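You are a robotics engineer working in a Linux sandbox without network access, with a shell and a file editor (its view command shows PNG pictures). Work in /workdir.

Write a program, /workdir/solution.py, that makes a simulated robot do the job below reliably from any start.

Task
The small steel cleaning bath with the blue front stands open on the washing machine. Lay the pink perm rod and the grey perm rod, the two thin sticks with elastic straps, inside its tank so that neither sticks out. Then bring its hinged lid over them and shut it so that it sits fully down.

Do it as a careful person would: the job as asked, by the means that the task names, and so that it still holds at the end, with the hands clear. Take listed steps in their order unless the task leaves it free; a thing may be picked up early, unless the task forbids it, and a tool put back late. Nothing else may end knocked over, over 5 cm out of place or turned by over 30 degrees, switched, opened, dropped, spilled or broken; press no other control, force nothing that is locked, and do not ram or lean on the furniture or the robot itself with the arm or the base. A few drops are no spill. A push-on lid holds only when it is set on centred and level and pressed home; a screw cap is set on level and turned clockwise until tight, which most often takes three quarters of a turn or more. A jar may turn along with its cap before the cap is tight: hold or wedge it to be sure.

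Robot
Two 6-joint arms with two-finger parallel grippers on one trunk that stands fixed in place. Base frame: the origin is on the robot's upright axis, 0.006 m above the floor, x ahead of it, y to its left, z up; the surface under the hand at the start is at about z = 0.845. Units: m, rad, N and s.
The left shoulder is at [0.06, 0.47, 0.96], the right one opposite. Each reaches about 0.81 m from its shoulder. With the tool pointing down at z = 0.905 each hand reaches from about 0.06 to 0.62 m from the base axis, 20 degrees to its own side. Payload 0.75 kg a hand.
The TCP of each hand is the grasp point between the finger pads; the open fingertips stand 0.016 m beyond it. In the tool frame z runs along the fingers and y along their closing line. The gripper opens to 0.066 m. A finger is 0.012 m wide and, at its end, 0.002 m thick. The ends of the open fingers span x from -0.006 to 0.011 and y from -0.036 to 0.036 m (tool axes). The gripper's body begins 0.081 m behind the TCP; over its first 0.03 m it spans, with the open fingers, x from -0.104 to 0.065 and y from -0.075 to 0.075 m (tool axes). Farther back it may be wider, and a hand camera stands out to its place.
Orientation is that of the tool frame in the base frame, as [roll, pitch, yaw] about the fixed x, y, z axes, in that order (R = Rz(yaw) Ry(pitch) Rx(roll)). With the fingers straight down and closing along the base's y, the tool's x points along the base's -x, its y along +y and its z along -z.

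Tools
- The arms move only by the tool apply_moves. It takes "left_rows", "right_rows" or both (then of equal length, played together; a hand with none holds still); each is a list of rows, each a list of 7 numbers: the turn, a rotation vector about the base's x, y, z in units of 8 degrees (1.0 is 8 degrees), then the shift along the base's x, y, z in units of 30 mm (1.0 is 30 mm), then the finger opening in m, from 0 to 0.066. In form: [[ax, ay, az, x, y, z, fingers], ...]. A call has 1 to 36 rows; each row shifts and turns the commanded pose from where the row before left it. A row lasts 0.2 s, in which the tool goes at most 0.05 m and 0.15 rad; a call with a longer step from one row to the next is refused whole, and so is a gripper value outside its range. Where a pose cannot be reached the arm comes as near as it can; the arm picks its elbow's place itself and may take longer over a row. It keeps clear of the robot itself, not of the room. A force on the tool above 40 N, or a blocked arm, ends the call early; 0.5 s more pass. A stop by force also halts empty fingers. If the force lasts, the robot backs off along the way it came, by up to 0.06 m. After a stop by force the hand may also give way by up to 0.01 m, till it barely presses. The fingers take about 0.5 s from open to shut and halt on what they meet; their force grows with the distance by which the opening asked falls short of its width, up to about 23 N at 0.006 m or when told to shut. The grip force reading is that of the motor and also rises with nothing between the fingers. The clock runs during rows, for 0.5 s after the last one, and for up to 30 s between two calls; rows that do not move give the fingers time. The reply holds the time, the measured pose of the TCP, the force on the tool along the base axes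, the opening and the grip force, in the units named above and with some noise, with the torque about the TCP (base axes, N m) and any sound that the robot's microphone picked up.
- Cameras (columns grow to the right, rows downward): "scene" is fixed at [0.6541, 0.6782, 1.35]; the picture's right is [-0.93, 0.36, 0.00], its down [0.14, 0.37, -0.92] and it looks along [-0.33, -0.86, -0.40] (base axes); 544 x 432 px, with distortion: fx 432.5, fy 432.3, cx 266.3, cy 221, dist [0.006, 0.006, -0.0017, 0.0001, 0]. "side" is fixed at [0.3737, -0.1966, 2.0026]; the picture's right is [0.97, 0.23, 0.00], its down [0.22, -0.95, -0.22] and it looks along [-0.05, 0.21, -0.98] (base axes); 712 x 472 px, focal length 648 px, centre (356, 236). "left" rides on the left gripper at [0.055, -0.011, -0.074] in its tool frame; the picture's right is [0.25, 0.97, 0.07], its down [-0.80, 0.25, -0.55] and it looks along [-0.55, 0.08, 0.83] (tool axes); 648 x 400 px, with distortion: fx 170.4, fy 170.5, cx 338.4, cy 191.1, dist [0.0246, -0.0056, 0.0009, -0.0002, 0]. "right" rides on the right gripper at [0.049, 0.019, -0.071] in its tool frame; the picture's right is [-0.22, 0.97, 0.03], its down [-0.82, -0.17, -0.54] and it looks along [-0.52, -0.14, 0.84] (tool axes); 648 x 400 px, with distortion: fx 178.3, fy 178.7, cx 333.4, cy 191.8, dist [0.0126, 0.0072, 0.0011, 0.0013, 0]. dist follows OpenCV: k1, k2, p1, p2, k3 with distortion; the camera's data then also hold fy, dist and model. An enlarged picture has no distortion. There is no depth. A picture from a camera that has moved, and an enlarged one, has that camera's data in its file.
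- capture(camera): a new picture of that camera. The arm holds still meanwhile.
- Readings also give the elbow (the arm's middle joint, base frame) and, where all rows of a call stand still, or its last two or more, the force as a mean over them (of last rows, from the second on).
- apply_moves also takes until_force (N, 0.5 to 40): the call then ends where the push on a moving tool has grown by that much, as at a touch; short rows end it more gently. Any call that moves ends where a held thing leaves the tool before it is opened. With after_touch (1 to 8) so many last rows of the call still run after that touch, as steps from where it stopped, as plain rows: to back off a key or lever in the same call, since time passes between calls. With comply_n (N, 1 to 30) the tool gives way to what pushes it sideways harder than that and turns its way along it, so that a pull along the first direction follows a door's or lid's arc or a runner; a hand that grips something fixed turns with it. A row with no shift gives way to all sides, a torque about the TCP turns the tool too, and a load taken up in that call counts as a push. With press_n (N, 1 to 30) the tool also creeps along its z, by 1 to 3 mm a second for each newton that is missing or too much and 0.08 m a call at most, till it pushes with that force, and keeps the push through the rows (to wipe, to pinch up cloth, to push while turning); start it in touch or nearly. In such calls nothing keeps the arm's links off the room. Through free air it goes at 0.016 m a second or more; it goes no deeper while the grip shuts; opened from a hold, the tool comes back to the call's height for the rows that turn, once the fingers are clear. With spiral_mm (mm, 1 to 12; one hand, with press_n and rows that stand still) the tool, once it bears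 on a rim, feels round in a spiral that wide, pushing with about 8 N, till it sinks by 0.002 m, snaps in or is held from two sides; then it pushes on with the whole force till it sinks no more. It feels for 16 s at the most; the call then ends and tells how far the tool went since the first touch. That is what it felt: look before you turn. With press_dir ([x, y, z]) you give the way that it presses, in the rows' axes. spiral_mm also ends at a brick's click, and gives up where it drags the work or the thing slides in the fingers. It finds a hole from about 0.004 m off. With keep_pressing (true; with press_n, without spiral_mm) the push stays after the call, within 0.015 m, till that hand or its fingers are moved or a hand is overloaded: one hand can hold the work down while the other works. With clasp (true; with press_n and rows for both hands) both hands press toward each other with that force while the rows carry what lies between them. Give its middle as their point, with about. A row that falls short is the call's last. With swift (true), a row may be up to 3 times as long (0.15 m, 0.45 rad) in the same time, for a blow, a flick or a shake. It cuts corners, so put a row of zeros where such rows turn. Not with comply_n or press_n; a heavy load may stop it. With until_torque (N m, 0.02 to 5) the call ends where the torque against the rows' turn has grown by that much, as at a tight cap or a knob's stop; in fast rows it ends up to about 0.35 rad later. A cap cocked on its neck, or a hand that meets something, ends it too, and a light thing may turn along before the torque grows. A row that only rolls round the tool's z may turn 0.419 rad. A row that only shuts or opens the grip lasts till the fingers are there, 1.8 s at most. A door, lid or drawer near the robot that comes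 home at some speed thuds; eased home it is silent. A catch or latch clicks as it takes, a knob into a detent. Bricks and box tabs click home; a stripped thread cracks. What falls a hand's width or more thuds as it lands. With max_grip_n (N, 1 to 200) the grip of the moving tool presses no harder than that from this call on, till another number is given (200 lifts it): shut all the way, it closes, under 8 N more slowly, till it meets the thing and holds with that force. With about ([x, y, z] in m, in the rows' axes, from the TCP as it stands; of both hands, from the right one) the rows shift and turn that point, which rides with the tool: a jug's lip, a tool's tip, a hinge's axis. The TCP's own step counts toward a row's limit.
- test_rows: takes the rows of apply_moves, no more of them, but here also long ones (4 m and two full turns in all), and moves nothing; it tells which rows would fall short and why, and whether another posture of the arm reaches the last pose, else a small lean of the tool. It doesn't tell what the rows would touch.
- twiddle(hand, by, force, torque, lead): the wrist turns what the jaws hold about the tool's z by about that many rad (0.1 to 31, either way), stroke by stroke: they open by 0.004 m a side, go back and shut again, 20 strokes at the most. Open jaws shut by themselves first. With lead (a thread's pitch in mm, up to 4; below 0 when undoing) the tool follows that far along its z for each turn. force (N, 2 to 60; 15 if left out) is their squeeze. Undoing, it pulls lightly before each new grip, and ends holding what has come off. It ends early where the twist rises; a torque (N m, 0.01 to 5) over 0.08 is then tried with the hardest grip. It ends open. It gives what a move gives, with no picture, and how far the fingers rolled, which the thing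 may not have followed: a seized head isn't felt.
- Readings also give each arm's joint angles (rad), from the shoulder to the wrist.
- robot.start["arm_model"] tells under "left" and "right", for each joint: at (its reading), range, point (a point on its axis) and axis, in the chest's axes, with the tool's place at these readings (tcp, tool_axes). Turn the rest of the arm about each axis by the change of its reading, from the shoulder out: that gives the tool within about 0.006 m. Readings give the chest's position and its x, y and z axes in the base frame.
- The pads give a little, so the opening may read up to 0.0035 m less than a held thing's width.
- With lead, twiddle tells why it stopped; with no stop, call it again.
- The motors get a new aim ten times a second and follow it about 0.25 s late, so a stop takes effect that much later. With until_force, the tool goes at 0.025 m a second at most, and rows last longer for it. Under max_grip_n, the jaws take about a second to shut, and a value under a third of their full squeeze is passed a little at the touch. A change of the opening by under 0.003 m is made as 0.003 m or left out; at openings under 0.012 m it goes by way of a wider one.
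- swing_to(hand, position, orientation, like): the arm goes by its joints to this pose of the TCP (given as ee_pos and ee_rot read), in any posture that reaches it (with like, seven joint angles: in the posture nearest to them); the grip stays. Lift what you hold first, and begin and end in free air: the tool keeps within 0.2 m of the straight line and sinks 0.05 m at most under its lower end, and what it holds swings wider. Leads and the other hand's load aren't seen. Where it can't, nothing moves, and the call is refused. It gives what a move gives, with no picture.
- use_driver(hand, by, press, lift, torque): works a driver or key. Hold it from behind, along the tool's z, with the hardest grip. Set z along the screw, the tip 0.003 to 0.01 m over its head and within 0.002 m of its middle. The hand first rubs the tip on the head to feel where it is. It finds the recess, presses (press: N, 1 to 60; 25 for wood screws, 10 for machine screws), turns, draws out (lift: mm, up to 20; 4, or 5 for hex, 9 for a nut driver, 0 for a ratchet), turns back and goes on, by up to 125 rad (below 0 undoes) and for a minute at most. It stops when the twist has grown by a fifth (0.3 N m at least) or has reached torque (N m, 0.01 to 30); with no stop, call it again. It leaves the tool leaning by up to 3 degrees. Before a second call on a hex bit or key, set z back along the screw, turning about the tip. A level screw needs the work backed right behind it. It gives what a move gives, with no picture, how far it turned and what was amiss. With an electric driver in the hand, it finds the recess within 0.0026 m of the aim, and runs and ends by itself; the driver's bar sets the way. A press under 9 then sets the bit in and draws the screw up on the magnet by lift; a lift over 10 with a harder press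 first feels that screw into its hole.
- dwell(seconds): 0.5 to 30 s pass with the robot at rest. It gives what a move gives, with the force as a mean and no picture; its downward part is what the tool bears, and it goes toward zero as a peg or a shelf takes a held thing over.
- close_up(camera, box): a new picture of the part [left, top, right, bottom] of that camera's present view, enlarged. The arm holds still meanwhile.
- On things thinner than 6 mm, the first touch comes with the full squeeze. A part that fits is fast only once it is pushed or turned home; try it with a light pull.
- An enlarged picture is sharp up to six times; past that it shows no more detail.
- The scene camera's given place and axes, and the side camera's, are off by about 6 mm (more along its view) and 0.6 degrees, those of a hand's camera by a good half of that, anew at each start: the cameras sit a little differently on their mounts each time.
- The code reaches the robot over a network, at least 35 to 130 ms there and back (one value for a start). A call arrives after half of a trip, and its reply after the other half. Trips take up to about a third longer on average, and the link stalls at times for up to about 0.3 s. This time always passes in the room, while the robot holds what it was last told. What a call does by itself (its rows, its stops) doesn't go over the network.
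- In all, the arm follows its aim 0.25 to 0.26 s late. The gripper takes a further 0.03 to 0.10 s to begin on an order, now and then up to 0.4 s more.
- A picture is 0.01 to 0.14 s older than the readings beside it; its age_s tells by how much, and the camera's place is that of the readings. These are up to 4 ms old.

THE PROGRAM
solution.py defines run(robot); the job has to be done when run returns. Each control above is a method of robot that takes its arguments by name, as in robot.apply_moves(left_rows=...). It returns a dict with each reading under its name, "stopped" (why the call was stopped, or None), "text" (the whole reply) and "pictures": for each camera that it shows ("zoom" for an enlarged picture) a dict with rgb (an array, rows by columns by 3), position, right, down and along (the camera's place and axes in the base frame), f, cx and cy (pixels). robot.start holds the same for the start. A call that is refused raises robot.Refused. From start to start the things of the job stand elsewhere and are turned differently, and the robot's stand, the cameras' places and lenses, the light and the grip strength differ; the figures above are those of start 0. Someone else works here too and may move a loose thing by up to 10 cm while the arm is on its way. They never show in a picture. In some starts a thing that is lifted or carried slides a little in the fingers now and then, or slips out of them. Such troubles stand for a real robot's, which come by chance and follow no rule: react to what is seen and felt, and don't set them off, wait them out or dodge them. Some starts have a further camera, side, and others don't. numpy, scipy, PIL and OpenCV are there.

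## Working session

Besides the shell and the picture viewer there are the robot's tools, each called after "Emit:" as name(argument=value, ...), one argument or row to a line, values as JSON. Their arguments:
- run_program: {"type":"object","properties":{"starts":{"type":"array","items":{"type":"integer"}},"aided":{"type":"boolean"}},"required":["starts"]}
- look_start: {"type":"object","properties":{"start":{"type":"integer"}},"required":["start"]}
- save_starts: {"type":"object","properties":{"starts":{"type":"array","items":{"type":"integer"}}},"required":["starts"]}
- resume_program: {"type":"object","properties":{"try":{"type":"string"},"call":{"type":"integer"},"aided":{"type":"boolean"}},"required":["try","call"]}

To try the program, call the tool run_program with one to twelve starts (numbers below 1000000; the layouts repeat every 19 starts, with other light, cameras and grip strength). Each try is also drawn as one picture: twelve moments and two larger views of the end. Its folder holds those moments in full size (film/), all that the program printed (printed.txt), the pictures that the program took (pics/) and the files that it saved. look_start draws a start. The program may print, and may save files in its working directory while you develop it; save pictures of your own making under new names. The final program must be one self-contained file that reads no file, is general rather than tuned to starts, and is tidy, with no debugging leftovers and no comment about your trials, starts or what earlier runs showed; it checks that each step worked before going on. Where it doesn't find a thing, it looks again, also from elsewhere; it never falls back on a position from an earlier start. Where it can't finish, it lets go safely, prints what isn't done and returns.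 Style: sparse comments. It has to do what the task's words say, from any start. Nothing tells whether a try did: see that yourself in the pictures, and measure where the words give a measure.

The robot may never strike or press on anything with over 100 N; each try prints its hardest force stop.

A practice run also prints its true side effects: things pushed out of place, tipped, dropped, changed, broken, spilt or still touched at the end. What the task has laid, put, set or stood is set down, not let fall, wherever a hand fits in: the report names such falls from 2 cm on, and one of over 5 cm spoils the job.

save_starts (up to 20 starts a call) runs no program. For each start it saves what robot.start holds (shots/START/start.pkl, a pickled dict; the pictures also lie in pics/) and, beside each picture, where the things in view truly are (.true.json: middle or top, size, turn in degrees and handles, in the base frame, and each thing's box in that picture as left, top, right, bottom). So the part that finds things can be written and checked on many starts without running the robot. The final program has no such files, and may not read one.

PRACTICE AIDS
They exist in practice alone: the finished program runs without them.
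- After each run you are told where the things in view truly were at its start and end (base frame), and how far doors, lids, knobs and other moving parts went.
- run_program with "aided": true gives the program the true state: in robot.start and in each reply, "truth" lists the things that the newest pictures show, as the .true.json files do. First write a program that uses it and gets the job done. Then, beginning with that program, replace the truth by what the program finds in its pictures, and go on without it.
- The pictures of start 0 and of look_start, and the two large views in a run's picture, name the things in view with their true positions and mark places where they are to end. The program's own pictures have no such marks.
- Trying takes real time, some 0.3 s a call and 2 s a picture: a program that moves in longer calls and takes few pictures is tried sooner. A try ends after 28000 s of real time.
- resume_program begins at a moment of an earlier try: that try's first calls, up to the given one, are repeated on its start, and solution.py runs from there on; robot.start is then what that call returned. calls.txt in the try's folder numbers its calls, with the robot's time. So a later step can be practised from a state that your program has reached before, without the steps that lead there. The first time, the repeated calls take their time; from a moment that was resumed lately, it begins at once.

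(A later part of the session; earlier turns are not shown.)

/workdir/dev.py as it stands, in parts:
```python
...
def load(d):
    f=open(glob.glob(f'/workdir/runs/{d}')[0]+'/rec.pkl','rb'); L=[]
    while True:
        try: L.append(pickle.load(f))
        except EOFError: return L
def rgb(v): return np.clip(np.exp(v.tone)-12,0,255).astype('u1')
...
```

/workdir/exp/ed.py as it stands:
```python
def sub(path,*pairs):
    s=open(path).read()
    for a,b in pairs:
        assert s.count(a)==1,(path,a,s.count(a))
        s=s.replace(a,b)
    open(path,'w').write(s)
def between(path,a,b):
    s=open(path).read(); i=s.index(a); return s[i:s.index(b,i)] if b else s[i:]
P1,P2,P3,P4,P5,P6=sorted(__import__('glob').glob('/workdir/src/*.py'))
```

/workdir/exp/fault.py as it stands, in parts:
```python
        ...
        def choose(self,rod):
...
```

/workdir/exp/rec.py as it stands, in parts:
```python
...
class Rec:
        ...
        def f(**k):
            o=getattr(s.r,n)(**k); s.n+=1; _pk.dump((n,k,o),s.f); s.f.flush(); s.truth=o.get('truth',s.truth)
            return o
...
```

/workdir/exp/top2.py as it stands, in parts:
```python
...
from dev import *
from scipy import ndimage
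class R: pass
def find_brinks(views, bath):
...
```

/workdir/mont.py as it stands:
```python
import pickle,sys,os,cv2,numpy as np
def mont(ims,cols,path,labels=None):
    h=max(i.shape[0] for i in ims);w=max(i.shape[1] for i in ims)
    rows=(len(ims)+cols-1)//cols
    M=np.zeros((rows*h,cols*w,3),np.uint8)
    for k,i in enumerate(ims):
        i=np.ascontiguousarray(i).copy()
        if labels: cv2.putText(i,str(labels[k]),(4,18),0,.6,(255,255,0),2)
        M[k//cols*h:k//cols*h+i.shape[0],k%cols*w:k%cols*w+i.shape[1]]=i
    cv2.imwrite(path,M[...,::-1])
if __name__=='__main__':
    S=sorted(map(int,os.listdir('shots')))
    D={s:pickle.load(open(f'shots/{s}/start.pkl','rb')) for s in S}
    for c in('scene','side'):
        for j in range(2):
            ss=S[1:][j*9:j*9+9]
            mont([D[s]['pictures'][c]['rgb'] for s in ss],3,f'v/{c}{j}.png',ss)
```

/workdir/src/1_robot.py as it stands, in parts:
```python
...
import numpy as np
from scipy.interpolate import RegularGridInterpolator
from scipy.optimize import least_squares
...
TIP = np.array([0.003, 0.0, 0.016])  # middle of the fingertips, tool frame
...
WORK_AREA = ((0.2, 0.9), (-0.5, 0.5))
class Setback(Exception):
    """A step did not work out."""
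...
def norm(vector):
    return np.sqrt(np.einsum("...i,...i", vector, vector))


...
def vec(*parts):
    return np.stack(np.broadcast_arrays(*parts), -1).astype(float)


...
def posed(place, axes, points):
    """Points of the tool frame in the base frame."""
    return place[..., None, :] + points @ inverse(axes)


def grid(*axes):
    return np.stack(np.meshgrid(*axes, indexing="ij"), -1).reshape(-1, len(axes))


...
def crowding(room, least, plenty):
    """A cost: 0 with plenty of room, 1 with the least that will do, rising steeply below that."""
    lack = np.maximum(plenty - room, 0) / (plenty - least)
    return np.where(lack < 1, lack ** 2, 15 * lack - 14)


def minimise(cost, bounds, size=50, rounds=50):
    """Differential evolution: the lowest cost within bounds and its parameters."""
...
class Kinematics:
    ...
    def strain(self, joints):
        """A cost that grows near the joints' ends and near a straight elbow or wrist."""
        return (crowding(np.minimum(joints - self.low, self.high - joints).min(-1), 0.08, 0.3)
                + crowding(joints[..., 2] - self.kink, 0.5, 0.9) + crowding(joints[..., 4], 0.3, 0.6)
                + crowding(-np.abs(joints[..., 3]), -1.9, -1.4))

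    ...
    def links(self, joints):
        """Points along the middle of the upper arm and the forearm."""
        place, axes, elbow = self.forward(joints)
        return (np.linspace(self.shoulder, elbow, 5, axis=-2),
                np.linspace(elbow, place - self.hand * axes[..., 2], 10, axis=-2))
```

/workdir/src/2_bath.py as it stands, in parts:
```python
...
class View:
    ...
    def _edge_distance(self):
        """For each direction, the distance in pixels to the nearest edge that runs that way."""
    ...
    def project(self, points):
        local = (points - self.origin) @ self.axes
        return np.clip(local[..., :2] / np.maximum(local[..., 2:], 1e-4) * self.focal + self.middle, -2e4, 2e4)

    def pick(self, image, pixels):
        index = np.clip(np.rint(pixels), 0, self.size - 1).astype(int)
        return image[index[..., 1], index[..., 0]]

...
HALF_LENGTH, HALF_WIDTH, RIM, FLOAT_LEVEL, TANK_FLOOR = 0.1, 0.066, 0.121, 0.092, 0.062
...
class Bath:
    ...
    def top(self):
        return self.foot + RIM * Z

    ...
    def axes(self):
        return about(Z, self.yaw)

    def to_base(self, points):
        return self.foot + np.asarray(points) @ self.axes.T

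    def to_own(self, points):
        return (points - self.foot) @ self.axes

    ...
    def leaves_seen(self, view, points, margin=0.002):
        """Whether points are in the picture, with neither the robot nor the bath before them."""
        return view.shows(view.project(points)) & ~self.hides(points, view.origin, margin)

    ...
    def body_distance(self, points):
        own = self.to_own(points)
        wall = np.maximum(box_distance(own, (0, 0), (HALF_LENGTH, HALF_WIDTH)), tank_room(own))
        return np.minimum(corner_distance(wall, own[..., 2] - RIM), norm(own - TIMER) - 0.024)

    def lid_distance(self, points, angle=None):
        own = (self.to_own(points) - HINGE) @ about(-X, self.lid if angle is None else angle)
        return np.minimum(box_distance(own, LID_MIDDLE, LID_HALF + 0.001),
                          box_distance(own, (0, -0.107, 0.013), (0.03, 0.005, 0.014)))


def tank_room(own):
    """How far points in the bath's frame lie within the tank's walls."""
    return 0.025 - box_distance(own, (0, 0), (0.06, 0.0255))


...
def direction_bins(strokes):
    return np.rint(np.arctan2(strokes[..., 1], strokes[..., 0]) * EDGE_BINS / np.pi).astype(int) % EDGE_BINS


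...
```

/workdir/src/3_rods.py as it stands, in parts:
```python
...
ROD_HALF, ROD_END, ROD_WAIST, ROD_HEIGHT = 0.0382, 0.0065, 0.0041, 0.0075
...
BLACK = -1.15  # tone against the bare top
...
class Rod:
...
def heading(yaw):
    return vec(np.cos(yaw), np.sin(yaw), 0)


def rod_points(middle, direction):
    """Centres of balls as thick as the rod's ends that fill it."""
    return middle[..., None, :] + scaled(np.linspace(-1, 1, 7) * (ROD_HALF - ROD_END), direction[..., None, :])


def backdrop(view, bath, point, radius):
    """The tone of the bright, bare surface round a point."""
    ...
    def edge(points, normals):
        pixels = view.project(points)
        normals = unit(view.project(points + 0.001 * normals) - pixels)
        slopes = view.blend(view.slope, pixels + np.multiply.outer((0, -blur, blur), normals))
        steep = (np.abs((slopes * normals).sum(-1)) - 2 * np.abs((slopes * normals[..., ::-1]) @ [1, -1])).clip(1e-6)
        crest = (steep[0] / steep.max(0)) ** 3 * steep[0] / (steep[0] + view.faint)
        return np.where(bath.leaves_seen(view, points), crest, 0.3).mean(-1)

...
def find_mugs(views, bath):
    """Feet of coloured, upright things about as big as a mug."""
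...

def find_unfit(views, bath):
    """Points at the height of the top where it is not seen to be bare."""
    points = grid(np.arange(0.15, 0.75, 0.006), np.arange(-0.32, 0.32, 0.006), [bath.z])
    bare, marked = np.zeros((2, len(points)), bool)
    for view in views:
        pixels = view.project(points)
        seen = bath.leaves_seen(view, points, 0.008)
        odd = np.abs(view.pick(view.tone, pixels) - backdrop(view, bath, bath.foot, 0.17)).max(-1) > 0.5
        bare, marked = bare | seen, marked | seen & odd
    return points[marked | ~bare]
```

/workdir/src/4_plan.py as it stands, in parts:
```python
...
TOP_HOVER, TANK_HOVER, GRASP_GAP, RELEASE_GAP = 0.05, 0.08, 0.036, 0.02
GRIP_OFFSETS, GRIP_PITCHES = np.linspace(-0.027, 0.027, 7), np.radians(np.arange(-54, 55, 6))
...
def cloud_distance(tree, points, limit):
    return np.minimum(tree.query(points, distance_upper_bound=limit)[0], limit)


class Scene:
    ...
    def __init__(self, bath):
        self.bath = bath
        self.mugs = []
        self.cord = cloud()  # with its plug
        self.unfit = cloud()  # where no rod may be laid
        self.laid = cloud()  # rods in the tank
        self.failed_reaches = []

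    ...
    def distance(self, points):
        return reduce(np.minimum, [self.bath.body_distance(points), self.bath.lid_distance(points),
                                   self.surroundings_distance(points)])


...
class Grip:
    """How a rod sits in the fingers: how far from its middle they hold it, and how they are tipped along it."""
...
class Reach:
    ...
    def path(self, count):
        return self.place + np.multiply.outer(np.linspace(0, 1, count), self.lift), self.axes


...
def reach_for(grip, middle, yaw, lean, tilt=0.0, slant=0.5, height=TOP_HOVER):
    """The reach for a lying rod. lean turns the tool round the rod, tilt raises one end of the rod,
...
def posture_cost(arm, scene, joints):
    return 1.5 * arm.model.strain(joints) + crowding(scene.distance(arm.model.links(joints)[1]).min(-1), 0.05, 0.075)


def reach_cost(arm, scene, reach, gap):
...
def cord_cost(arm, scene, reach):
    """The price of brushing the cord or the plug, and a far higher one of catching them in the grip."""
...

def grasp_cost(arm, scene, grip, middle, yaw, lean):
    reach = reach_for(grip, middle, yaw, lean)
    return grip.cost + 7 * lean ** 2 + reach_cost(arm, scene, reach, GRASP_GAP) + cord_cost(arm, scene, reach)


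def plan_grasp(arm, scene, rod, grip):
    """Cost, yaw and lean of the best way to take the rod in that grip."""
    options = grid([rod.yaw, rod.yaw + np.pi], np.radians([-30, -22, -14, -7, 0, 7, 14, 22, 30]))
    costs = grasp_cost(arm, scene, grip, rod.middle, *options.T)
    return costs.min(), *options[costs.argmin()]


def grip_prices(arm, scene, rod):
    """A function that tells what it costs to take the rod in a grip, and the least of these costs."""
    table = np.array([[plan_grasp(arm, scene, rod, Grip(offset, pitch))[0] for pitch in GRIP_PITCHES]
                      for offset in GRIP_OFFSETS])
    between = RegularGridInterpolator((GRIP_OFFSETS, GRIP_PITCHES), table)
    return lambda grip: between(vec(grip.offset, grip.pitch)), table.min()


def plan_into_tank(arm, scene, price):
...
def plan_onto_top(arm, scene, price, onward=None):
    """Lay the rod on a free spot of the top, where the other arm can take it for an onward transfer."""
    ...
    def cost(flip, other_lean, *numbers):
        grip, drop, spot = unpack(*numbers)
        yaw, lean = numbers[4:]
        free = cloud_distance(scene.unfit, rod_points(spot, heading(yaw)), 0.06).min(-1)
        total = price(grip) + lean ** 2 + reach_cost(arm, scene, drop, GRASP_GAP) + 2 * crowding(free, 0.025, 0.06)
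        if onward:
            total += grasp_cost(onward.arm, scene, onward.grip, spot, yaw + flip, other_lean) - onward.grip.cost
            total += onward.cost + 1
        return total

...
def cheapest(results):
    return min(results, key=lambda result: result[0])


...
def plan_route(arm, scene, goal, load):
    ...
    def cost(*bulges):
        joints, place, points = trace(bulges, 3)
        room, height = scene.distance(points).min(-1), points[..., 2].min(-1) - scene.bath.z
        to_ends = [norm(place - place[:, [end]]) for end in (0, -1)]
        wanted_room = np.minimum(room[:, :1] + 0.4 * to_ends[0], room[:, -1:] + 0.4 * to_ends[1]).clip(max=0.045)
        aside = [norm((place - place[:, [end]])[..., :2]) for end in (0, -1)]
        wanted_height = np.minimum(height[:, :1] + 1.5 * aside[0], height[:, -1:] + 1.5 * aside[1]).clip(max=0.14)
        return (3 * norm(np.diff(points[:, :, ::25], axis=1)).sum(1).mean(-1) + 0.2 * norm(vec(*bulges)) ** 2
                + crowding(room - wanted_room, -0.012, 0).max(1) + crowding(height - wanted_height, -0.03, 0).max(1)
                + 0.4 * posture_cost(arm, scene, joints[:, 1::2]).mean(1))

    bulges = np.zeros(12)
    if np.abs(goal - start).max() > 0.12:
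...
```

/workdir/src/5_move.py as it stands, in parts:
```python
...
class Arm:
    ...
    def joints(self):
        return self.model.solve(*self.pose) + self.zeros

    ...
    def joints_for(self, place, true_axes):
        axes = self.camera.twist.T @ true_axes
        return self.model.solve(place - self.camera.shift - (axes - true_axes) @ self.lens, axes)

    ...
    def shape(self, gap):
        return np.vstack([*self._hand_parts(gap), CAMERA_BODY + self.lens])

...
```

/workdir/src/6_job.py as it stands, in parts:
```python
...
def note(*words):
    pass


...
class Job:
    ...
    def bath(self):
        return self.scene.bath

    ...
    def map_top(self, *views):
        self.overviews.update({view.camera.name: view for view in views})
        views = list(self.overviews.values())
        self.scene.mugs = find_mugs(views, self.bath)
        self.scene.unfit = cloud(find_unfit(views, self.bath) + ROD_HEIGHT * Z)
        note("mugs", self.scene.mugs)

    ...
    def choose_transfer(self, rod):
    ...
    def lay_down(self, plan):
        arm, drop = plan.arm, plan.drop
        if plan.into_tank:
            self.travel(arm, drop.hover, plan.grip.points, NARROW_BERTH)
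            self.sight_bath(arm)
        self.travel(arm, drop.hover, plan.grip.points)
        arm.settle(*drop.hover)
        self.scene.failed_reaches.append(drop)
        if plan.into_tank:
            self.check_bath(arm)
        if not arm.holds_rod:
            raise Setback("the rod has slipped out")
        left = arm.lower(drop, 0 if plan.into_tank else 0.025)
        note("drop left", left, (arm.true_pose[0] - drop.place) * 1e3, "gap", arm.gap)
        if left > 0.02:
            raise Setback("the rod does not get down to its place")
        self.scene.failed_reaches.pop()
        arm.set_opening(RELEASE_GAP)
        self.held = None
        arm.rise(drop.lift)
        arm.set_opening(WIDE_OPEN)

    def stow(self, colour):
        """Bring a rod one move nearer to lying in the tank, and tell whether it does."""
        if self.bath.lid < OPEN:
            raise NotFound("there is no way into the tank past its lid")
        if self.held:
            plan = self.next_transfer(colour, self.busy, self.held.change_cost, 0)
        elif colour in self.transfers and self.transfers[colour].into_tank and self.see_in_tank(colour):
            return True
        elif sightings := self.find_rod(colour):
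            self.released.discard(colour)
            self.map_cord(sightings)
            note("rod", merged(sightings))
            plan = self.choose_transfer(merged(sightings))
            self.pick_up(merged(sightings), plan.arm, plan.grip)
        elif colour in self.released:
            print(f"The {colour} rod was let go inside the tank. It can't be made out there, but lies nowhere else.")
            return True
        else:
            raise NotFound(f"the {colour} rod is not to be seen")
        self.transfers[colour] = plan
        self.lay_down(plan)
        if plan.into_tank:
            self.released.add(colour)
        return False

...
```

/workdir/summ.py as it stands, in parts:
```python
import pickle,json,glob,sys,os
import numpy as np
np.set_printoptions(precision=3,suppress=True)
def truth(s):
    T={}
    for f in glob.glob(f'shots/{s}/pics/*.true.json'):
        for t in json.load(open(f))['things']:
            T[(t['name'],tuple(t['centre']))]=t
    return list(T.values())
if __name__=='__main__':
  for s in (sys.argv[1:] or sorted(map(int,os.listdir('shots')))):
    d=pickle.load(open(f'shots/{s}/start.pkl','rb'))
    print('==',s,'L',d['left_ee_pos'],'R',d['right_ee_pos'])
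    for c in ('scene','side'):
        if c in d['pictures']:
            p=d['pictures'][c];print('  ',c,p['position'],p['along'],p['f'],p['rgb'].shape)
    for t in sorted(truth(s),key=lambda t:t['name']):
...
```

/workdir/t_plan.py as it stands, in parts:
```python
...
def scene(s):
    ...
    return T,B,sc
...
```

```bash
cd /workdir; export OMP_NUM_THREADS=1 OPENBLAS_NUM_THREADS=1; python - <<'E'
exec(open('/workdir/exp/ed.py').read())
sub(P1,("from scipy.interpolate import","from scipy import ndimage\nfrom scipy.interpolate import"))
sub(P3,(between(P3,"def find_unfit",None),'''def find_unfit(views, bath):
    """Points at the height of the top where it is not seen to be bare. Soft shadows do not count."""
    points = vec(*np.ogrid[0.15:0.75:0.006, -0.32:0.32:0.006], bath.z)
    shown, marked = np.zeros((2, *points.shape[:2]), bool)
    for view in views:
        seen = ndimage.minimum_filter(bath.leaves_seen(view, points, 0.004), 3)
        tones = view.pick(view.tone, view.project(points)) - backdrop(view, bath, bath.foot, 0.17)
        sharp = (ndimage.morphological_gradient(tones[..., 1], 3) > 0.4) & (np.abs(tones).max(-1) > 0.5)
        shown, marked = shown | seen, marked | seen & (sharp | (tones.min(-1) < BLACK))
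    return points[marked | ~shown | (tank_room(bath.to_own(points)) > 0)]


@dataclass(frozen=True)
class Top:
    """The left, the near and the right edge of the work top."""
    outward: np.ndarray
    offsets: np.ndarray

    def room(self, points):
        return (self.offsets - points @ self.outward.T).min(-1)


def find_top(views, bath):
    """The top ends at the first long, straight edges on the way out from the bath."""
    step, count = 0.004, 300
    points = grid(*[np.arange(*span, step) for span in WORK_AREA], [bath.z])
    points = points[tank_room(bath.to_own(points)) < -0.02]
    seen = [bath.leaves_seen(view, points, 0.008) for view in views]
    sides, skews = np.radians([90, 180, 270]), np.radians(np.linspace(-15, 15, 41))
    support = np.zeros((len(skews), len(sides), count))
    for k, side in enumerate(sides):
        votes = 0
        for view, shown in zip(views, seen):
            pixels = view.project(points)
            across, along = (view.project(points + step * heading(yaw)) - pixels for yaw in (side, side + np.pi / 2))
            miss = np.choose(direction_bins(along), [view.pick(layer, pixels) for layer in view.edge_distance])
            votes += shown & (miss < 1 + 0.5 * norm(across))
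        for j, outward in enumerate(heading(side + skews)):
            lines = np.rint((points - bath.foot) @ outward / step).clip(0, count - 1).astype(int)
            support[j, k] = np.bincount(lines, votes, count) / (np.bincount(lines, sum(seen), count) + 0.2 / step)
    best = support.max(-1).sum(-1).argmax()
    firsts = (support[best] > 0.6 * support[best].max(-1, keepdims=True)).argmax(-1)
    outward = heading(sides + skews[best])
    return Top(outward, outward @ bath.foot + step * firsts)


'''))
sub(P4,("""        self.mugs = []
        self.cord""","""        self.top = None
        self.mugs = []
        self.cord"""),
('''def grasp_cost(arm, scene, grip, middle, yaw, lean):
    reach = reach_for(grip, middle, yaw, lean)
    return grip.cost + 7 * lean ** 2 + reach_cost(arm, scene, reach, GRASP_GAP) + cord_cost(arm, scene, reach)
''','''def edge_cost(scene, reach):
    """The price of a fingertip beside the top: unless it is the higher one, it catches on the edge."""
    tips = posed(reach.place, reach.axes, TIP + np.outer((-0.5, 0.5), GRASP_GAP * Y))
    depth = np.maximum(tips[..., ::-1, 2] - tips[..., 2] + 0.002, 0)
    return 400 * (depth * np.clip(1 - scene.top.room(tips) / 0.006, 0, 1)).sum(-1)


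def grasp_cost(arm, scene, grip, middle, yaw, lean):
    reach = reach_for(grip, middle, yaw, lean)
    return (grip.cost + 7 * lean ** 2 + reach_cost(arm, scene, reach, GRASP_GAP)
            + cord_cost(arm, scene, reach) + edge_cost(scene, reach))
'''),
('''        free = cloud_distance(scene.unfit, rod_points(spot, heading(yaw)), 0.06).min(-1)
        total = price(grip) + lean ** 2 + reach_cost(arm, scene, drop, GRASP_GAP) + 2 * crowding(free, 0.025, 0.06)
''','''        rod = rod_points(spot, heading(yaw))
        total = (price(grip) + lean ** 2 + reach_cost(arm, scene, drop, GRASP_GAP)
                 + 2 * crowding(cloud_distance(scene.unfit, rod, 0.06).min(-1), 0.025, 0.06)
                 + 3 * crowding(scene.top.room(rod).min(-1), 0.03, 0.05))
'''),
('''                + 0.4 * posture_cost(arm, scene, joints[:, 1::2]).mean(1))
''','''                + 0.4 * posture_cost(arm, scene, joints[:, 1::2]).mean(1)
                + (len(load) > 0) * np.clip(1 - scene.top.room(place) / 0.06, 0, 1.5).mean(1))
'''))
sub(P6,("""        self.scene.mugs = find_mugs(views, self.bath)
""","""        self.scene.top = find_top(views, self.bath)
        self.scene.mugs = find_mugs(views, self.bath)
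"""),
('''note("mugs", self.scene.mugs)''','''note("mugs", self.scene.mugs, "top", self.scene.top.offsets, self.scene.top.offsets[::2].sum())'''),
('''            raise Setback("the rod does not get down to its place")
''','''            raise Setback("the rod does not get down to its place")
        if left < -0.013:
            raise Setback("there is nothing under the rod")
'''),
('''        self.transfers[colour] = plan
''','''        note("plan", plan.arm.name, plan.into_tank, plan.cost, plan.middle, "room", self.scene.top.room(plan.middle))
        self.transfers[colour] = plan
'''))
E
cat > exp/replan.py <<'E'
import sys; sys.path.insert(0,'/workdir')
from dev import *
from multiprocessing import Pool
class R: pass
def one(f):
    j,rod=pickle.load(open(f,'rb'))
    for v in j.overviews.values(): v.edge_distance=v._edge_distance()
    j.map_top(); T=j.scene.top
    p=j.choose_transfer(rod); c,yaw,lean=plan_grasp(p.arm,j.scene,rod,p.grip)
    print(f.split('start')[1][:-4],int(f.split('start')[1].split('_')[0])%19,'w %.3f'%T.offsets[::2].sum(),'rod room %.0f'%(T.room(rod.points).min()*1e3),'lean %.0f'%np.degrees(lean),p.arm.name,p.into_tank,'cost %.1f'%p.cost,np.round(p.middle,3),'room %.0f'%(T.room(posed(p.drop.place,p.drop.axes,p.grip.points)).min()*1e3),flush=True)
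with Pool(2) as P: P.map(one,sorted(glob.glob('/workdir/states/*')),1)
E
time python exp/replan.py
```

```text
446527_23 8 w 0.596 rod room 30 lean -14 right True cost 5.1 [0.522 0.014 0.944] room 236
117287_23 0 w 0.596 rod room 170 lean 0 left True cost 1.3 [0.376 0.015 0.938] room 46
60223_17 12 w 0.596 rod room 52 lean 0 right True cost 2.1 [0.407 0.072 0.942] room 102
187933_27 4 w 0.600 rod room 126 lean 0 right True cost 4.0 [0.538 0.035 0.946] room 224
667374_30 18 w 0.596 rod room 130 lean -7 left True cost 2.4 [0.375 0.081 0.939] room 84
90294_18 6 w 0.596 rod room 50 lean 0 left True cost 0.5 [0.421 0.027 0.952] room 120
177658_28 8 w 0.596 rod room 35 lean 14 right True cost 3.4 [0.53  0.039 0.939] room 223
335028_28 1 w 0.596 rod room 39 lean -7 right True cost 1.3 [0.413 0.01  0.945] room 143
13615_28 11 w 0.600 rod room 20 lean 0 left False cost 2.5 [0.382 0.057 0.855] room 49
341353_33 18 w 0.592 rod room 131 lean -7 left True cost 2.8 [0.385 0.083 0.946] room 97
435639_24 7 w 0.448 rod room 59 lean 0 right True cost 2.6 [0.495 0.028 0.944] room 125
466729_32 13 w 0.592 rod room 142 lean 0 left True cost 4.2 [0.453 0.021 0.953] room 117
591014_29 0 w 0.596 rod room 170 lean 0 left True cost 1.3 [0.376 0.003 0.941] room 50
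600947_31 15 w 0.592 rod room 27 lean 7 left True cost 0.6 [0.427 0.11  0.94 ] room 115
475314_29 10 w 0.604 rod room 56 lean 14 left True cost 6.6 [0.448 0.004 0.949] room 65
658962_29 4 w 0.596 rod room 124 lean 0 right False cost 3.4 [0.376 0.104 0.862] room 55
818770_32 3 w 0.600 rod room 84 lean 0 left False cost 5.0 [ 0.384 -0.118  0.858] room 52
829887_21 5 w 0.584 rod room -0 lean -7 right True cost 0.8 [ 0.346 -0.011  0.943] room 30
972852_119 14 w 0.596 rod room 8 lean -14 right True cost 10.9 [ 0.385 -0.032  0.939] room 41
972852_26 14 w 0.596 rod room 43 lean 30 right True cost 16.7 [ 0.425 -0.017  0.939] room 85
972852_65 14 w 0.596 rod room 38 lean 0 left False cost 20.6 [0.353 0.066 0.851] room 51
real	1m34.545s
user	3m4.491s
sys	0m1.132s
```

```bash
cd /workdir; export OMP_NUM_THREADS=1 OPENBLAS_NUM_THREADS=1; for d in runs/*; do s=${d##*start}; if [ $((s%19)) = 14 ]; then echo $d; grep -h " rod <\|hover off" $d/log.txt 2>/dev/null | head -8| cut -c1-110; fi; done
cat > exp/dbg.py <<'E'
import sys; sys.path.insert(0,'/workdir')
from dev import *
import dev
class R: pass
def st(f):
    j,rod=pickle.load(open(glob.glob(f'/workdir/states/*{f}*')[0],'rb'))
    for v in j.overviews.values(): v.edge_distance=v._edge_distance()
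    j.map_top(); return j,rod
def rect(v,b):
    xs=np.arange(0.9,0.2,-0.002); ys=np.arange(0.5,-0.5,-0.002); P=vec(xs[:,None],ys[None,:],b.z)
    px=v.project(P).astype('f4'); im=cv2.remap(rgb(v),px,None,cv2.INTER_LINEAR)
    e=cv2.remap(v.edge_distance.min(0),px,None,cv2.INTER_LINEAR,borderValue=9)<.7
    im[e]=im[e]*.5+(0,127,0); s=~b.leaves_seen(v,P,.008); im[s]=im[s]*.5+(0,0,90)
    return im
if __name__=='__main__':
    j,rod=st('435639'); I=[rect(v,j.bath) for v in j.overviews.values()]
    j,rod=st('972852_26'); im=rect(j.overviews['scene'],j.bath)
    for p in j.scene.unfit.data: cv2.circle(im,(int((0.5-p[1])/.002),int((0.9-p[0])/.002)),1,(255,0,0),-1)
    for p in j.scene.cord.data: cv2.circle(im,(int((0.5-p[1])/.002),int((0.9-p[0])/.002)),0,(255,255,0),-1)
    mont(I+[im],4,'/workdir/v/a.png'); print(j.scene.mugs)
    om=dev.minimise
    def m(*a,**k):
        r=om(*a,**k); print('   %.1f'%r[0],np.round(r[1],3)); return r
    L,Rr=j.rig.arms
    price,least=grip_prices(L,j.scene,rod); print('least',least)
    on=plan_into_tank(Rr,j.scene,lambda g:2*g.cost); print('onward',on.cost,on.grip)
    print('direct',plan_into_tank(L,j.scene,price).cost)
    dev.minimise=m
    plan_onto_top(L,j.scene,price,on)
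E
python exp/dbg.py
```

```text
runs/009_start14
 19  83s rod <pink [0.392 0.206 0.861] 19 h37.5 m0.95>
 21 127s hover off [-2.7  3.8  0. ] 0.801 lean 7
 65 228s rod <pink [0.313 0.089 0.861] 108 h37.7 m0.94>
 70 259s hover off [-0.6 12.   0. ] -0.2794 lean -22
 73 263s hover off [ 0.307 -1.073  0.   ] 0.1029 lean -22
 95 323s rod <pink [0.313 0.09  0.861] 107 h37.6 m0.94>
101 357s hover off [-2.4  0.   0. ] 0.1064 lean -30
128 417s rod <pink [0.319 0.092 0.861] 108 h37.8 m0.94>
runs/012_start33
 28 134s rod <pink [0.402 0.203 0.863] 18 h37.4 m0.60>
 30 189s hover off [-5.6  4.   0. ] 0.9847 lean 0 fix [ 5.6 -4.  -0.5]
 32 192s hover off [-0.546  0.042  0.   ] 0.5196 lean 0 fix [ 0.58  -0.105  0.665]
 80 318s rod <pink [0.316 0.065 0.863] 111 h37.4 m0.56>
 84 381s hover off [-0.9  4.1  0. ] 0.7668 lean -30 fix [ 1.6 -3.4 -1.3]
132 521s rod <grey [ 0.449 -0.22   0.863] 74 h39.6 m0.69>
134 542s hover off [-4.9  1.8  0. ] -0.2264 lean 0 fix [ 5.2 -1.7  1.4]
runs/019_start972852
runs/020_start972852
 26 101s rod <pink [0.395 0.214 0.85 ] 20 h40.2 m0.89>
 32 159s hover off [ 7.6 -0.1  0. ] -0.08319 lean 30 fix [-7.6  0.1  0. ]
 34 163s hover off [-4.7 -1.7  0. ] 0.3416 lean 30 fix [4.7 1.7 0. ]
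 65 254s rod <pink [0.394 0.223 0.851] 13 h37.7 m0.87>
 69 295s hover off [-7.1  3.   0. ] -1.321 lean 0 fix [ 6.6 -2.6 -3.4]
 71 298s hover off [-0.41   0.207  0.   ] 0.2648 lean 0 fix [ 0.325 -0.129 -0.815]
119 412s rod <pink [0.316 0.033 0.851] 98 h36.2 m0.81>
126 447s hover off [-3.3  3.8  0. ] 0.01883 lean -22 fix [ 3.6 -3.6 -0.7]
[array([0.832, 0.18 , 0.843])]
least 0.4179350999473642
onward 0.4874019706601511 Grip(offset=np.float64(-0.003594428244796039), pitch=np.float64(0.19453080526500396))
direct 23.15187673343783
   66.9 [ 0.     0.52   0.013 -0.248  0.333  0.198 -0.873 -0.247]
   22.2 [ 0.    -0.519  0.007  0.424  0.352  0.072  1.931  0.065]
   29.1 [ 0.    -0.492  0.001  0.417  0.347  0.082  2.242 -0.219]
   37.5 [ 0.     0.52   0.003 -0.15   0.321  0.148  4.83   0.292]
   35.3 [ 3.142 -0.482  0.004 -0.493  0.359  0.089 -0.861 -0.351]
   37.7 [3.142 0.519 0.01  0.318 0.321 0.148 1.689 0.157]
   66.8 [ 3.142  0.52   0.001  0.011  0.333  0.198  2.253 -0.417]
   23.5 [ 3.142 -0.516 -0.012 -0.492  0.352  0.072  5.077  0.544]
```

View /workdir/v/a.png

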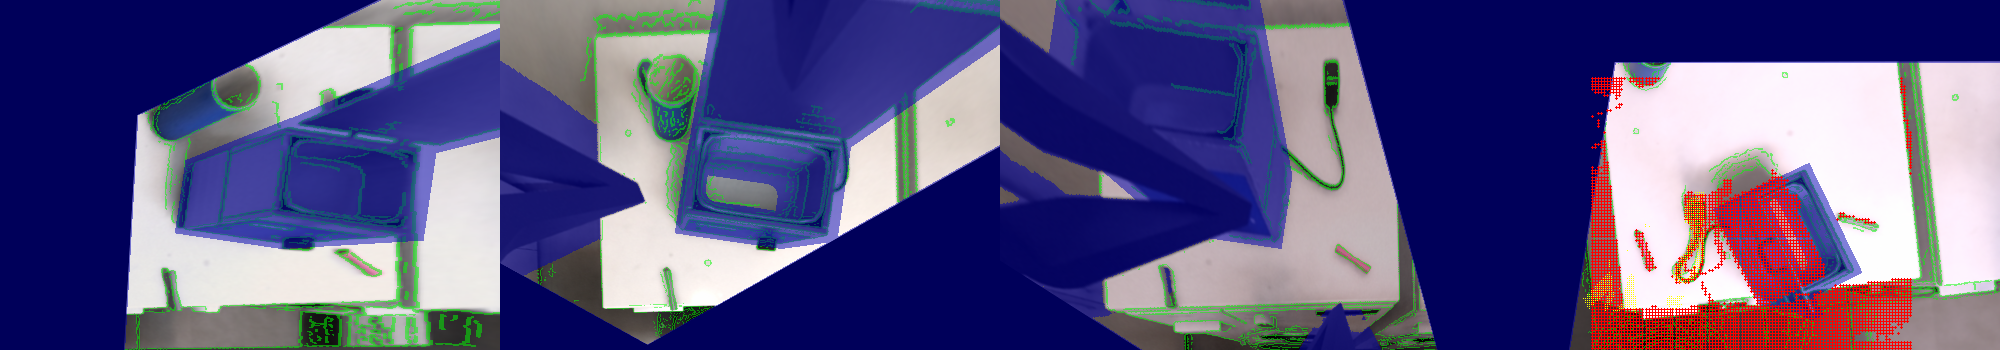

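```bash
cd /workdir; export OMP_NUM_THREADS=1 OPENBLAS_NUM_THREADS=1
cat > exp/relay_map.py <<'E'
exec(open('/workdir/exp/dbg.py').read().split("if __name__")[0])
from multiprocessing import Pool
j,rod=st('972852_26'); L,Rr=j.rig.arms; sc=j.scene
price,least=grip_prices(L,sc,rod)
offs=[-.027,0,.027]; pits=np.radians([-54,-36,-18,0,18,36,54])
def tk(a): return plan_into_tank(Rr,sc,Grip(*a).change_cost).cost
with Pool(2) as P: T=np.array(P.map(tk,[(o,p) for o in offs for p in pits])).reshape(3,7)
print(T.round(1)); tank=RegularGridInterpolator((offs,pits),T)
def at(xy):
    spot=vec(*xy,sc.bath.z+ROD_HEIGHT); best=[]
    for yaw in np.arange(8)*np.pi/8:
        r=Rod('pink',spot,yaw)
        free=2*crowding(cloud_distance(sc.unfit,r.points,.06).min(),.025,.06)+3*crowding(sc.top.room(r.points).min(),.03,.05)
        if free>10: best.append((99,)); continue
        o,p,f,l=grid([-.018,0,.018],np.radians(np.arange(-54,55,12)),[0,np.pi],np.radians([-30,-15,0,15,30])).T; g=Grip(o,p)
        a=(price(g)+l**2+reach_cost(L,sc,reach_for(g,spot,yaw+f,l*4/3),GRASP_GAP))
        b=grasp_cost(Rr,sc,g,spot,yaw+f,l)+tank(vec(o,p))
        best.append((a.min()+b.min()+free,a.min(),b.min(),free,np.degrees(yaw),np.degrees(p[a.argmin()]),np.degrees(l[a.argmin()]),np.degrees(p[b.argmin()]),np.degrees(l[b.argmin()])))
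    return min(best)
xs=np.arange(.68,.33,-.025); ys=np.arange(.2,-.3,-.04)
with Pool(2) as P: M=P.map(at,[(x,y) for x in xs for y in ys])
print('     ',' '.join('%5.2f'%y for y in ys))
for i,x in enumerate(xs): print('%.3f'%x,' '.join('%5.0f'%min(M[i*len(ys)+k][0],99) for k in range(len(ys))))
for m in sorted(M)[:5]: print(np.round(m,1))
E
time python exp/relay_map.py
```

```text
[[1.4 0.9 0.5 0.7 1.1 1.6 1.6]
 [2.1 1.2 0.8 0.7 0.5 1.  1.8]
 [3.  1.5 0.8 0.7 0.6 0.9 1.5]]
       0.20  0.16  0.12  0.08  0.04 -0.00 -0.04 -0.08 -0.12 -0.16 -0.20 -0.24 -0.28
0.680    99    99    99    99    96    99    98    99    99    99    99    99    99
0.655    99    99    99    91    79    45    59    95    99    99    99    99    99
0.630    99    99    99    96    87    40    44    87    99    99    99    99    99
0.605    99    99    99    99    87    36    28    89    99    99    99    99    99
0.580    99    99    99    99    85    55    41    98    99    99    99    99    99
0.555    99    99    99    99    99    99    99    99    99    99    99    99    99
0.530    99    99    99    99    99    99    99    99    99    99    99    99    99
0.505    99    99    99    99    99    99    99    99    99    99    99    99    99
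0.480    88    97    99    99    99    99    99    99    99    99    99    99    99
0.455    64    45    99    99    99    99    99    99    99    99    99    99    99
0.430    99    39    99    99    99    99    99    99    99    99    99    99    99
0.405    99    77    99    99    99    99    99    99    99    99    99    99    99
0.380    99    99    99    99    99    99    99    99    99    99    95    95    99
0.355    99    99    99    99    99    99    99    99    99    99    99    99    99
[ 28.1  20.7   6.9   0.5  67.5  30.  -30.  -42.   15. ]
[ 36.1   3.6  31.6   0.8  67.5  18.  -30.  -54.   30. ]
[ 39.4   0.6  30.6   8.2  22.5   6.  -15.  -54.    0. ]
[ 40.3   8.2  32.1   0.   67.5  18.  -30.  -54.   15. ]
[ 40.5  22.1  11.1   7.3  67.5  42.  -30.  -42.   30. ]
real	1m6.365s
user	1m58.328s
sys	0m0.245s
```

```bash
cd /workdir; export OMP_NUM_THREADS=1 OPENBLAS_NUM_THREADS=1; sed -n 124,230p src/1_robot.py
cat > exp/direct.py <<'E'
exec(open('/workdir/exp/dbg.py').read().split("if __name__")[0])
from multiprocessing import Pool
j,rod=st('972852_26'); arm,Rr=j.rig.arms; scene=j.scene; bath=scene.bath
price,least=grip_prices(arm,scene,rod)
def go(a):
    TILT,LEAN,UP=a
    def unpack(offset, pitch, along, across, yaw, lean, tilt, slant,up):
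        level = np.maximum(FLOAT_LEVEL + 0.004+up, TANK_FLOOR + ROD_HEIGHT + ROD_HALF * np.abs(np.sin(tilt)))
        grip, spot = Grip(offset, pitch), bath.to_base(vec(along, across, level))
        drop = reach_for(grip, spot, bath.yaw + yaw, lean, tilt, slant, TANK_HOVER)
        flat=tank_room(rod_points(vec(along,across,0),heading(yaw))).min(-1)-ROD_END
        return grip, drop, 2 * tilt ** 2 + 0.2 * slant ** 2+40*up+2*crowding(flat,.002,.012)
    def parts(*numbers):
        grip, drop, extra = unpack(*numbers)
        rod = posed(*drop.path(6), grip.points)
        toward_lid = bath.to_own(drop.place - 0.085 * drop.axes[..., 2])[:, 1]
        return np.array([price(grip) , extra , reach_cost(arm, scene, drop, RELEASE_GAP) , crowding(-toward_lid, -0.04, -0.03)*TL
                , 2 * crowding(bath.body_distance(rod).min((0, -1)) - ROD_END, 0.004, 0.02)])
    total, n = cheapest(
        minimise(lambda *n:parts(*n).sum(0), [GRIP_OFFSETS[[0, -1]], GRIP_PITCHES[[0, -1]], (-0.06, 0.06), (-0.035, 0.035),
                        (yaw - 0.55, yaw + 0.55), (-LEAN, LEAN), (-TILT, TILT), (0, 1),(0,UP)], rounds=100)
        for yaw in np.arange(-4, 4) * np.pi / 4)
    g,d,_=unpack(*n); P=posed(*d.path(3),arm.shape(RELEASE_GAP)); q=arm.joints_for(*d.path(3))
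    print(TL,a,'%.1f'%total,parts(*n[:,None])[:,0].round(1),n.round(3),'\n    z own',(d.axes[:,2]@bath.axes).round(2),'body',(bath.body_distance(P).min(1)*1e3).round(),'lid',(bath.lid_distance(P).min(1)*1e3).round(),'strain',arm.model.strain(q).round(1),'fore',(scene.distance(arm.model.links(q)[1]).min(-1)*1e3).round(),np.degrees(q[0]).round(),flush=True)
for TL in (1,0):
  with Pool(2) as P: P.map(go,[(.55,.9,0),(.55,1.6,0),(1.2,.9,0),(1.2,1.6,0),(.55,.9,.014),(1.2,1.6,.014),(.55,.9,.03),(1.2,1.6,.03)],1)
E
time python exp/direct.py
```

```text
def loft(*sections, spacing=0.014):
    """Points on a solid given by rectangular sections (z, x from, x to, y from, y to)."""
    points = []
    for first, second in itertools.pairwise(sections):
        for z, x0, x1, y0, y1 in np.linspace(first, second, 2 + int(abs(first[0] - second[0]) / spacing)):
            layer = grid(np.linspace(x0, x1, 2 + int((x1 - x0) / spacing)),
                         np.linspace(y0, y1, 2 + int((y1 - y0) / spacing)), [z])
            points.append(layer[np.isin(layer[:, 0], (x0, x1)) | np.isin(layer[:, 1], (y0, y1))])
    return np.unique(np.vstack(points).round(4), axis=0)


FINGER = loft((0.016, -0.004, 0.010, 0, 0.002), (-0.020, -0.019, 0.020, 0.002, 0.017),
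              (-0.048, -0.029, 0.031, 0.005, 0.026), (-0.076, -0.021, 0.021, 0.006, 0.026))
PALM = [loft((-0.075, -0.021, 0.021, -0.076, 0.076), (-0.100, -0.024, 0.024, -0.076, 0.076), spacing=0.02),
        loft((-0.096, -0.106, -0.095, -0.025, 0.025), (-0.118, -0.117, -0.035, -0.025, 0.025),
             (-0.140, -0.080, -0.035, -0.025, 0.025), spacing=0.026),
        loft((-0.100, -0.036, 0.034, -0.033, 0.033), (-0.220, -0.033, 0.033, -0.033, 0.033), spacing=0.036)]
CAMERA_BODY = loft((0.005, -0.012, 0.012, -0.013, 0.013), (-0.022, -0.012, 0.014, -0.013, 0.013))
FINGER_POINTS = 2 * len(FINGER)


class Kinematics:
    """Closed-form kinematics of one arm; joint vectors leave out the fixed third joint."""

    def __init__(self, model, chest):
        points, angles = np.array(model["point"]), model["at"]
        self.sense = np.sign(model["axis"][0][2])
        self.shoulder = points[1] + chest
        self.upper = norm(points[3] - points[1])
        self.fore = norm(points[5] - points[3])
        self.hand = norm(np.array(model["tcp"]) - points[5])
        self.kink = angles[3] - np.arccos(unit(points[3] - points[1]) @ unit(points[5] - points[3]))
        self.low, self.high = np.delete(model["range"], 2, 0).T

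    def forward(self, joints):
        """TCP, tool axes and elbow."""
        q = np.moveaxis(joints, -1, 0)
        pan = about(Z, self.sense * q[0])
        elbow = self.shoulder + self.upper * (pan @ about(Y, q[1] + self.kink))[..., 2]
        fore = pan @ about(Y, q[1] + q[2])
        axes = fore @ about(Z, self.sense * q[3]) @ about(Y, q[4]) @ about(Z, self.sense * q[5])
        return elbow + self.fore * fore[..., 2] + self.hand * axes[..., 2], axes, elbow

    def solve(self, place, axes):
        """Joints for a pose; a pose out of reach gives an overstretched elbow."""
        wrist = place - self.hand * axes[..., 2] - self.shoulder
        pan = np.arctan2(wrist[..., 1], wrist[..., 0])
        cosine = (norm(wrist) ** 2 - self.upper ** 2 - self.fore ** 2) / (2 * self.upper * self.fore)
        bend = np.arccos(np.clip(cosine, -1, 1)) - np.maximum(cosine - 1, 0)
        lift = (np.arctan2(norm(wrist[..., :2]), wrist[..., 2])
                - np.arctan2(self.fore * np.sin(bend), self.upper + self.fore * np.cos(bend)))
        rest = inverse(about(Z, pan) @ about(Y, lift + bend)) @ axes
        return vec(self.sense * pan, lift - self.kink, bend + self.kink,
                   self.sense * np.arctan2(rest[..., 1, 2], rest[..., 0, 2]),
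                   np.arccos(np.clip(rest[..., 2, 2], -1, 1)),
                   self.sense * np.arctan2(rest[..., 2, 1], -rest[..., 2, 0]))

    def strain(self, joints):
        """A cost that grows near the joints' ends and near a straight elbow or wrist."""
        return (crowding(np.minimum(joints - self.low, self.high - joints).min(-1), 0.08, 0.3)
                + crowding(joints[..., 2] - self.kink, 0.5, 0.9) + crowding(joints[..., 4], 0.3, 0.6)
                + crowding(-np.abs(joints[..., 3]), -1.9, -1.4))

    def dragged(self, joints, senses):
        """The pose to aim at, so that joints that move in these senses get there against their friction."""
        span = self.upper * np.sin(joints[1] + self.kink) + self.fore * np.sin(joints[1] + joints[2])
        drag = [0.0025 * senses[0], 0.037 * span * (senses[1] - 1), 0.004 * senses[2], 0, 0, 0]
        return self.forward(joints + drag)[:2]

    def links(self, joints):
        """Points along the middle of the upper arm and the forearm."""
        place, axes, elbow = self.forward(joints)
        return (np.linspace(self.shoulder, elbow, 5, axis=-2),
                np.linspace(elbow, place - self.hand * axes[..., 2], 10, axis=-2))


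1 (0.55, 0.9, 0) 20.2 [ 1.1  0.5 17.2  0.   1.4] [-0.016 -0.118 -0.005 -0.002  1.363 -0.826  0.393  0.823  0.   ] 
    z own [ 0.68 -0.3  -0.67] body [ 4. 18. 48.] lid [ 4.  5. 16.] strain [0.9 1.  1.5] fore [ 52.  83. 125.] [  70.   50.   44.  -48.   74. -164.]
1 (0.55, 1.6, 0) 19.9 [ 1.   0.7 17.1  0.   1.2] [-0.015 -0.346 -0.003 -0.003  1.156 -0.897  0.519  0.827  0.   ] 
    z own [ 0.67 -0.29 -0.68] body [ 4. 20. 50.] lid [ 4.  4. 16.] strain [1.1 1.3 1.9] fore [ 51.  83. 126.] [  70.   50.   45.  -47.   74. -166.]
1 (1.2, 0.9, 0) 19.7 [ 1.8  2.2 15.6  0.   0.1] [-0.026 -0.638 -0.048 -0.006  1.158 -0.637  0.982  0.839  0.   ] 
    z own [ 0.35 -0.38 -0.85] body [ 6. 32. 71.] lid [ 5.  5. 16.] strain [1.4 1.6 2. ] fore [ 52.  93. 133.] [  68.   44.   44.  -24.   71. -169.]
1 (1.2, 1.6, 0) 17.8 [ 2.7  2.7 12.5  0.   0. ] [ 0.027  0.694 -0.041 -0.012 -2.28   1.211 -1.073  0.585  0.   ] 
    z own [ 0.59 -0.42 -0.69] body [ 6. 35. 73.] lid [ 6.  6. 17.] strain [0.5 0.6 1. ] fore [ 75. 105. 141.] [ 72.  45.  47. -44.  69.  34.]
1 (0.55, 0.9, 0.014) 16.9 [ 1.1  1.  14.3  0.   0.5] [ 0.007  0.596  0.012 -0.02  -3.517 -0.015  0.453  1.     0.011] 
    z own [ 0.81 -0.31 -0.5 ] body [ 4. 17. 57.] lid [ 4.  4. 31.] strain [0.5 0.3 0.6] fore [ 66. 128. 191.] [ 71.  52.  47. -62.  74. -89.]
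1 (1.2, 1.6, 0.014) 13.0 [2.2 2.9 7.8 0.  0. ] [ 0.027  0.66  -0.05  -0.004 -2.211  1.058 -1.016  0.572  0.013] 
    z own [ 0.55 -0.42 -0.73] body [ 7. 38. 78.] lid [ 8.  8. 16.] strain [0.4 0.6 1. ] fore [ 80. 112. 147.] [ 72.  43.  48. -40.  69.  28.]
1 (0.55, 0.9, 0.03) 6.9 [1.4 2.1 2.9 0.  0.5] [-0.027 -0.164 -0.047 -0.005  1.149 -0.9    0.55   1.     0.03 ] 
    z own [ 0.63 -0.48 -0.61] body [ 9. 44. 94.] lid [ 9. 10. 33.] strain [0.2 0.  0. ] fore [ 90. 143. 202.] [  74.   42.   54.  -52.   65. -159.]
1 (1.2, 1.6, 0.03) 6.1 [1.2 2.2 2.5 0.  0.3] [-0.027 -0.314 -0.043 -0.004  1.098 -0.976  0.636  0.98   0.03 ] 
    z own [ 0.67 -0.42 -0.61] body [12. 46. 96.] lid [12. 15. 37.] strain [0.4 0.3 0.4] fore [ 93. 145. 202.] [  74.   45.   48.  -51.   71. -158.]
0 (0.55, 1.6, 0) 35.1 [ 1.2  0.3 32.3  0.   1.3] [-0.025  0.381 -0.004 -0.004  1.807 -0.791  0.174  0.733  0.   ] 
    z own [ 0.75 -0.31 -0.58] body [-1. 13. 47.] lid [-1.  8. 17.] strain [0.9 0.9 2.8] fore [ 57.  87. 123.] [  70.   54.   41.  -55.   74. -155.]
0 (0.55, 0.9, 0) 22.4 [ 1.7  0.6 20.1  0.   0. ] [-0.026 -0.621 -0.01  -0.008  0.638 -0.858  0.5    0.739  0.   ] 
    z own [ 0.57 -0.34 -0.75] body [ 4. 27. 57.] lid [ 3.  4. 17.] strain [1.2 1.1 2.3] fore [ 49.  81. 121.] [ 69.  48.  44. -39.  72. 167.]
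0 (1.2, 1.6, 0) 18.9 [ 1.8  2.4 14.6  0.   0. ] [ 0.027  0.579 -0.044 -0.007 -2.035  0.976 -1.024  0.548  0.   ] 
    z own [ 0.57 -0.41 -0.71] body [ 5. 34. 71.] lid [ 5.  5. 18.] strain [0.4 0.6 1.1] fore [ 72. 102. 137.] [ 72.  45.  48. -42.  69.  33.]
0 (1.2, 0.9, 0) 19.6 [ 1.8  4.3 12.5  0.   0.9] [ 0.027  0.602 -0.055 -0.011 -1.835  0.713 -1.076  0.732  0.   ] 
    z own [ 0.45 -0.41 -0.79] body [ 7. 35. 75.] lid [ 7.  8. 16.] strain [0.8 0.9 3. ] fore [ 64. 101. 140.] [ 70.  45.  43. -31.  71.  28.]
0 (0.55, 0.9, 0.014) 17.5 [ 1.1  1.  14.7  0.   0.8] [-0.018  0.173 -0.017 -0.004  1.614 -0.747  0.293  0.742  0.013] 
    z own [ 0.68 -0.35 -0.64] body [ 5. 26. 59.] lid [ 5.  5. 17.] strain [0.5 0.6 0.9] fore [ 60.  91. 131.] [  71.   49.   46.  -50.   72. -157.]
0 (1.2, 1.6, 0.014) 13.2 [1.9 2.5 8.8 0.  0. ] [ 0.027  0.495 -0.054 -0.003 -2.013  0.87  -0.938  0.363  0.014] 
    z own [ 0.53 -0.45 -0.72] body [ 7. 38. 77.] lid [ 7.  7. 24.] strain [0.2 0.5 1. ] fore [ 79. 105. 136.] [ 72.  42.  51. -41.  66.  28.]
0 (0.55, 0.9, 0.03) 7.9 [1.4 2.3 3.7 0.  0.6] [ 0.027  0.108 -0.058 -0.002 -1.884  0.899 -0.55   0.819  0.03 ] 
    z own [ 0.67 -0.46 -0.58] body [ 8. 44. 91.] lid [ 8. 20. 37.] strain [0.4 0.3 0.4] fore [104. 146. 193.] [ 76.  46.  49. -53.  69.  25.]
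0 (1.2, 1.6, 0.03) 6.4 [1.1 2.3 2.7 0.  0.2] [-0.024 -0.317 -0.045 -0.007  1.071 -0.971  0.642  0.987  0.03 ] 
    z own [ 0.65 -0.44 -0.62] body [11. 45. 94.] lid [11. 12. 34.] strain [0.3 0.2 0.2] fore [ 91. 144. 200.] [  74.   44.   50.  -51.   69. -158.]
real	0m47.013s
user	1m29.826s
sys	0m0.227s
```

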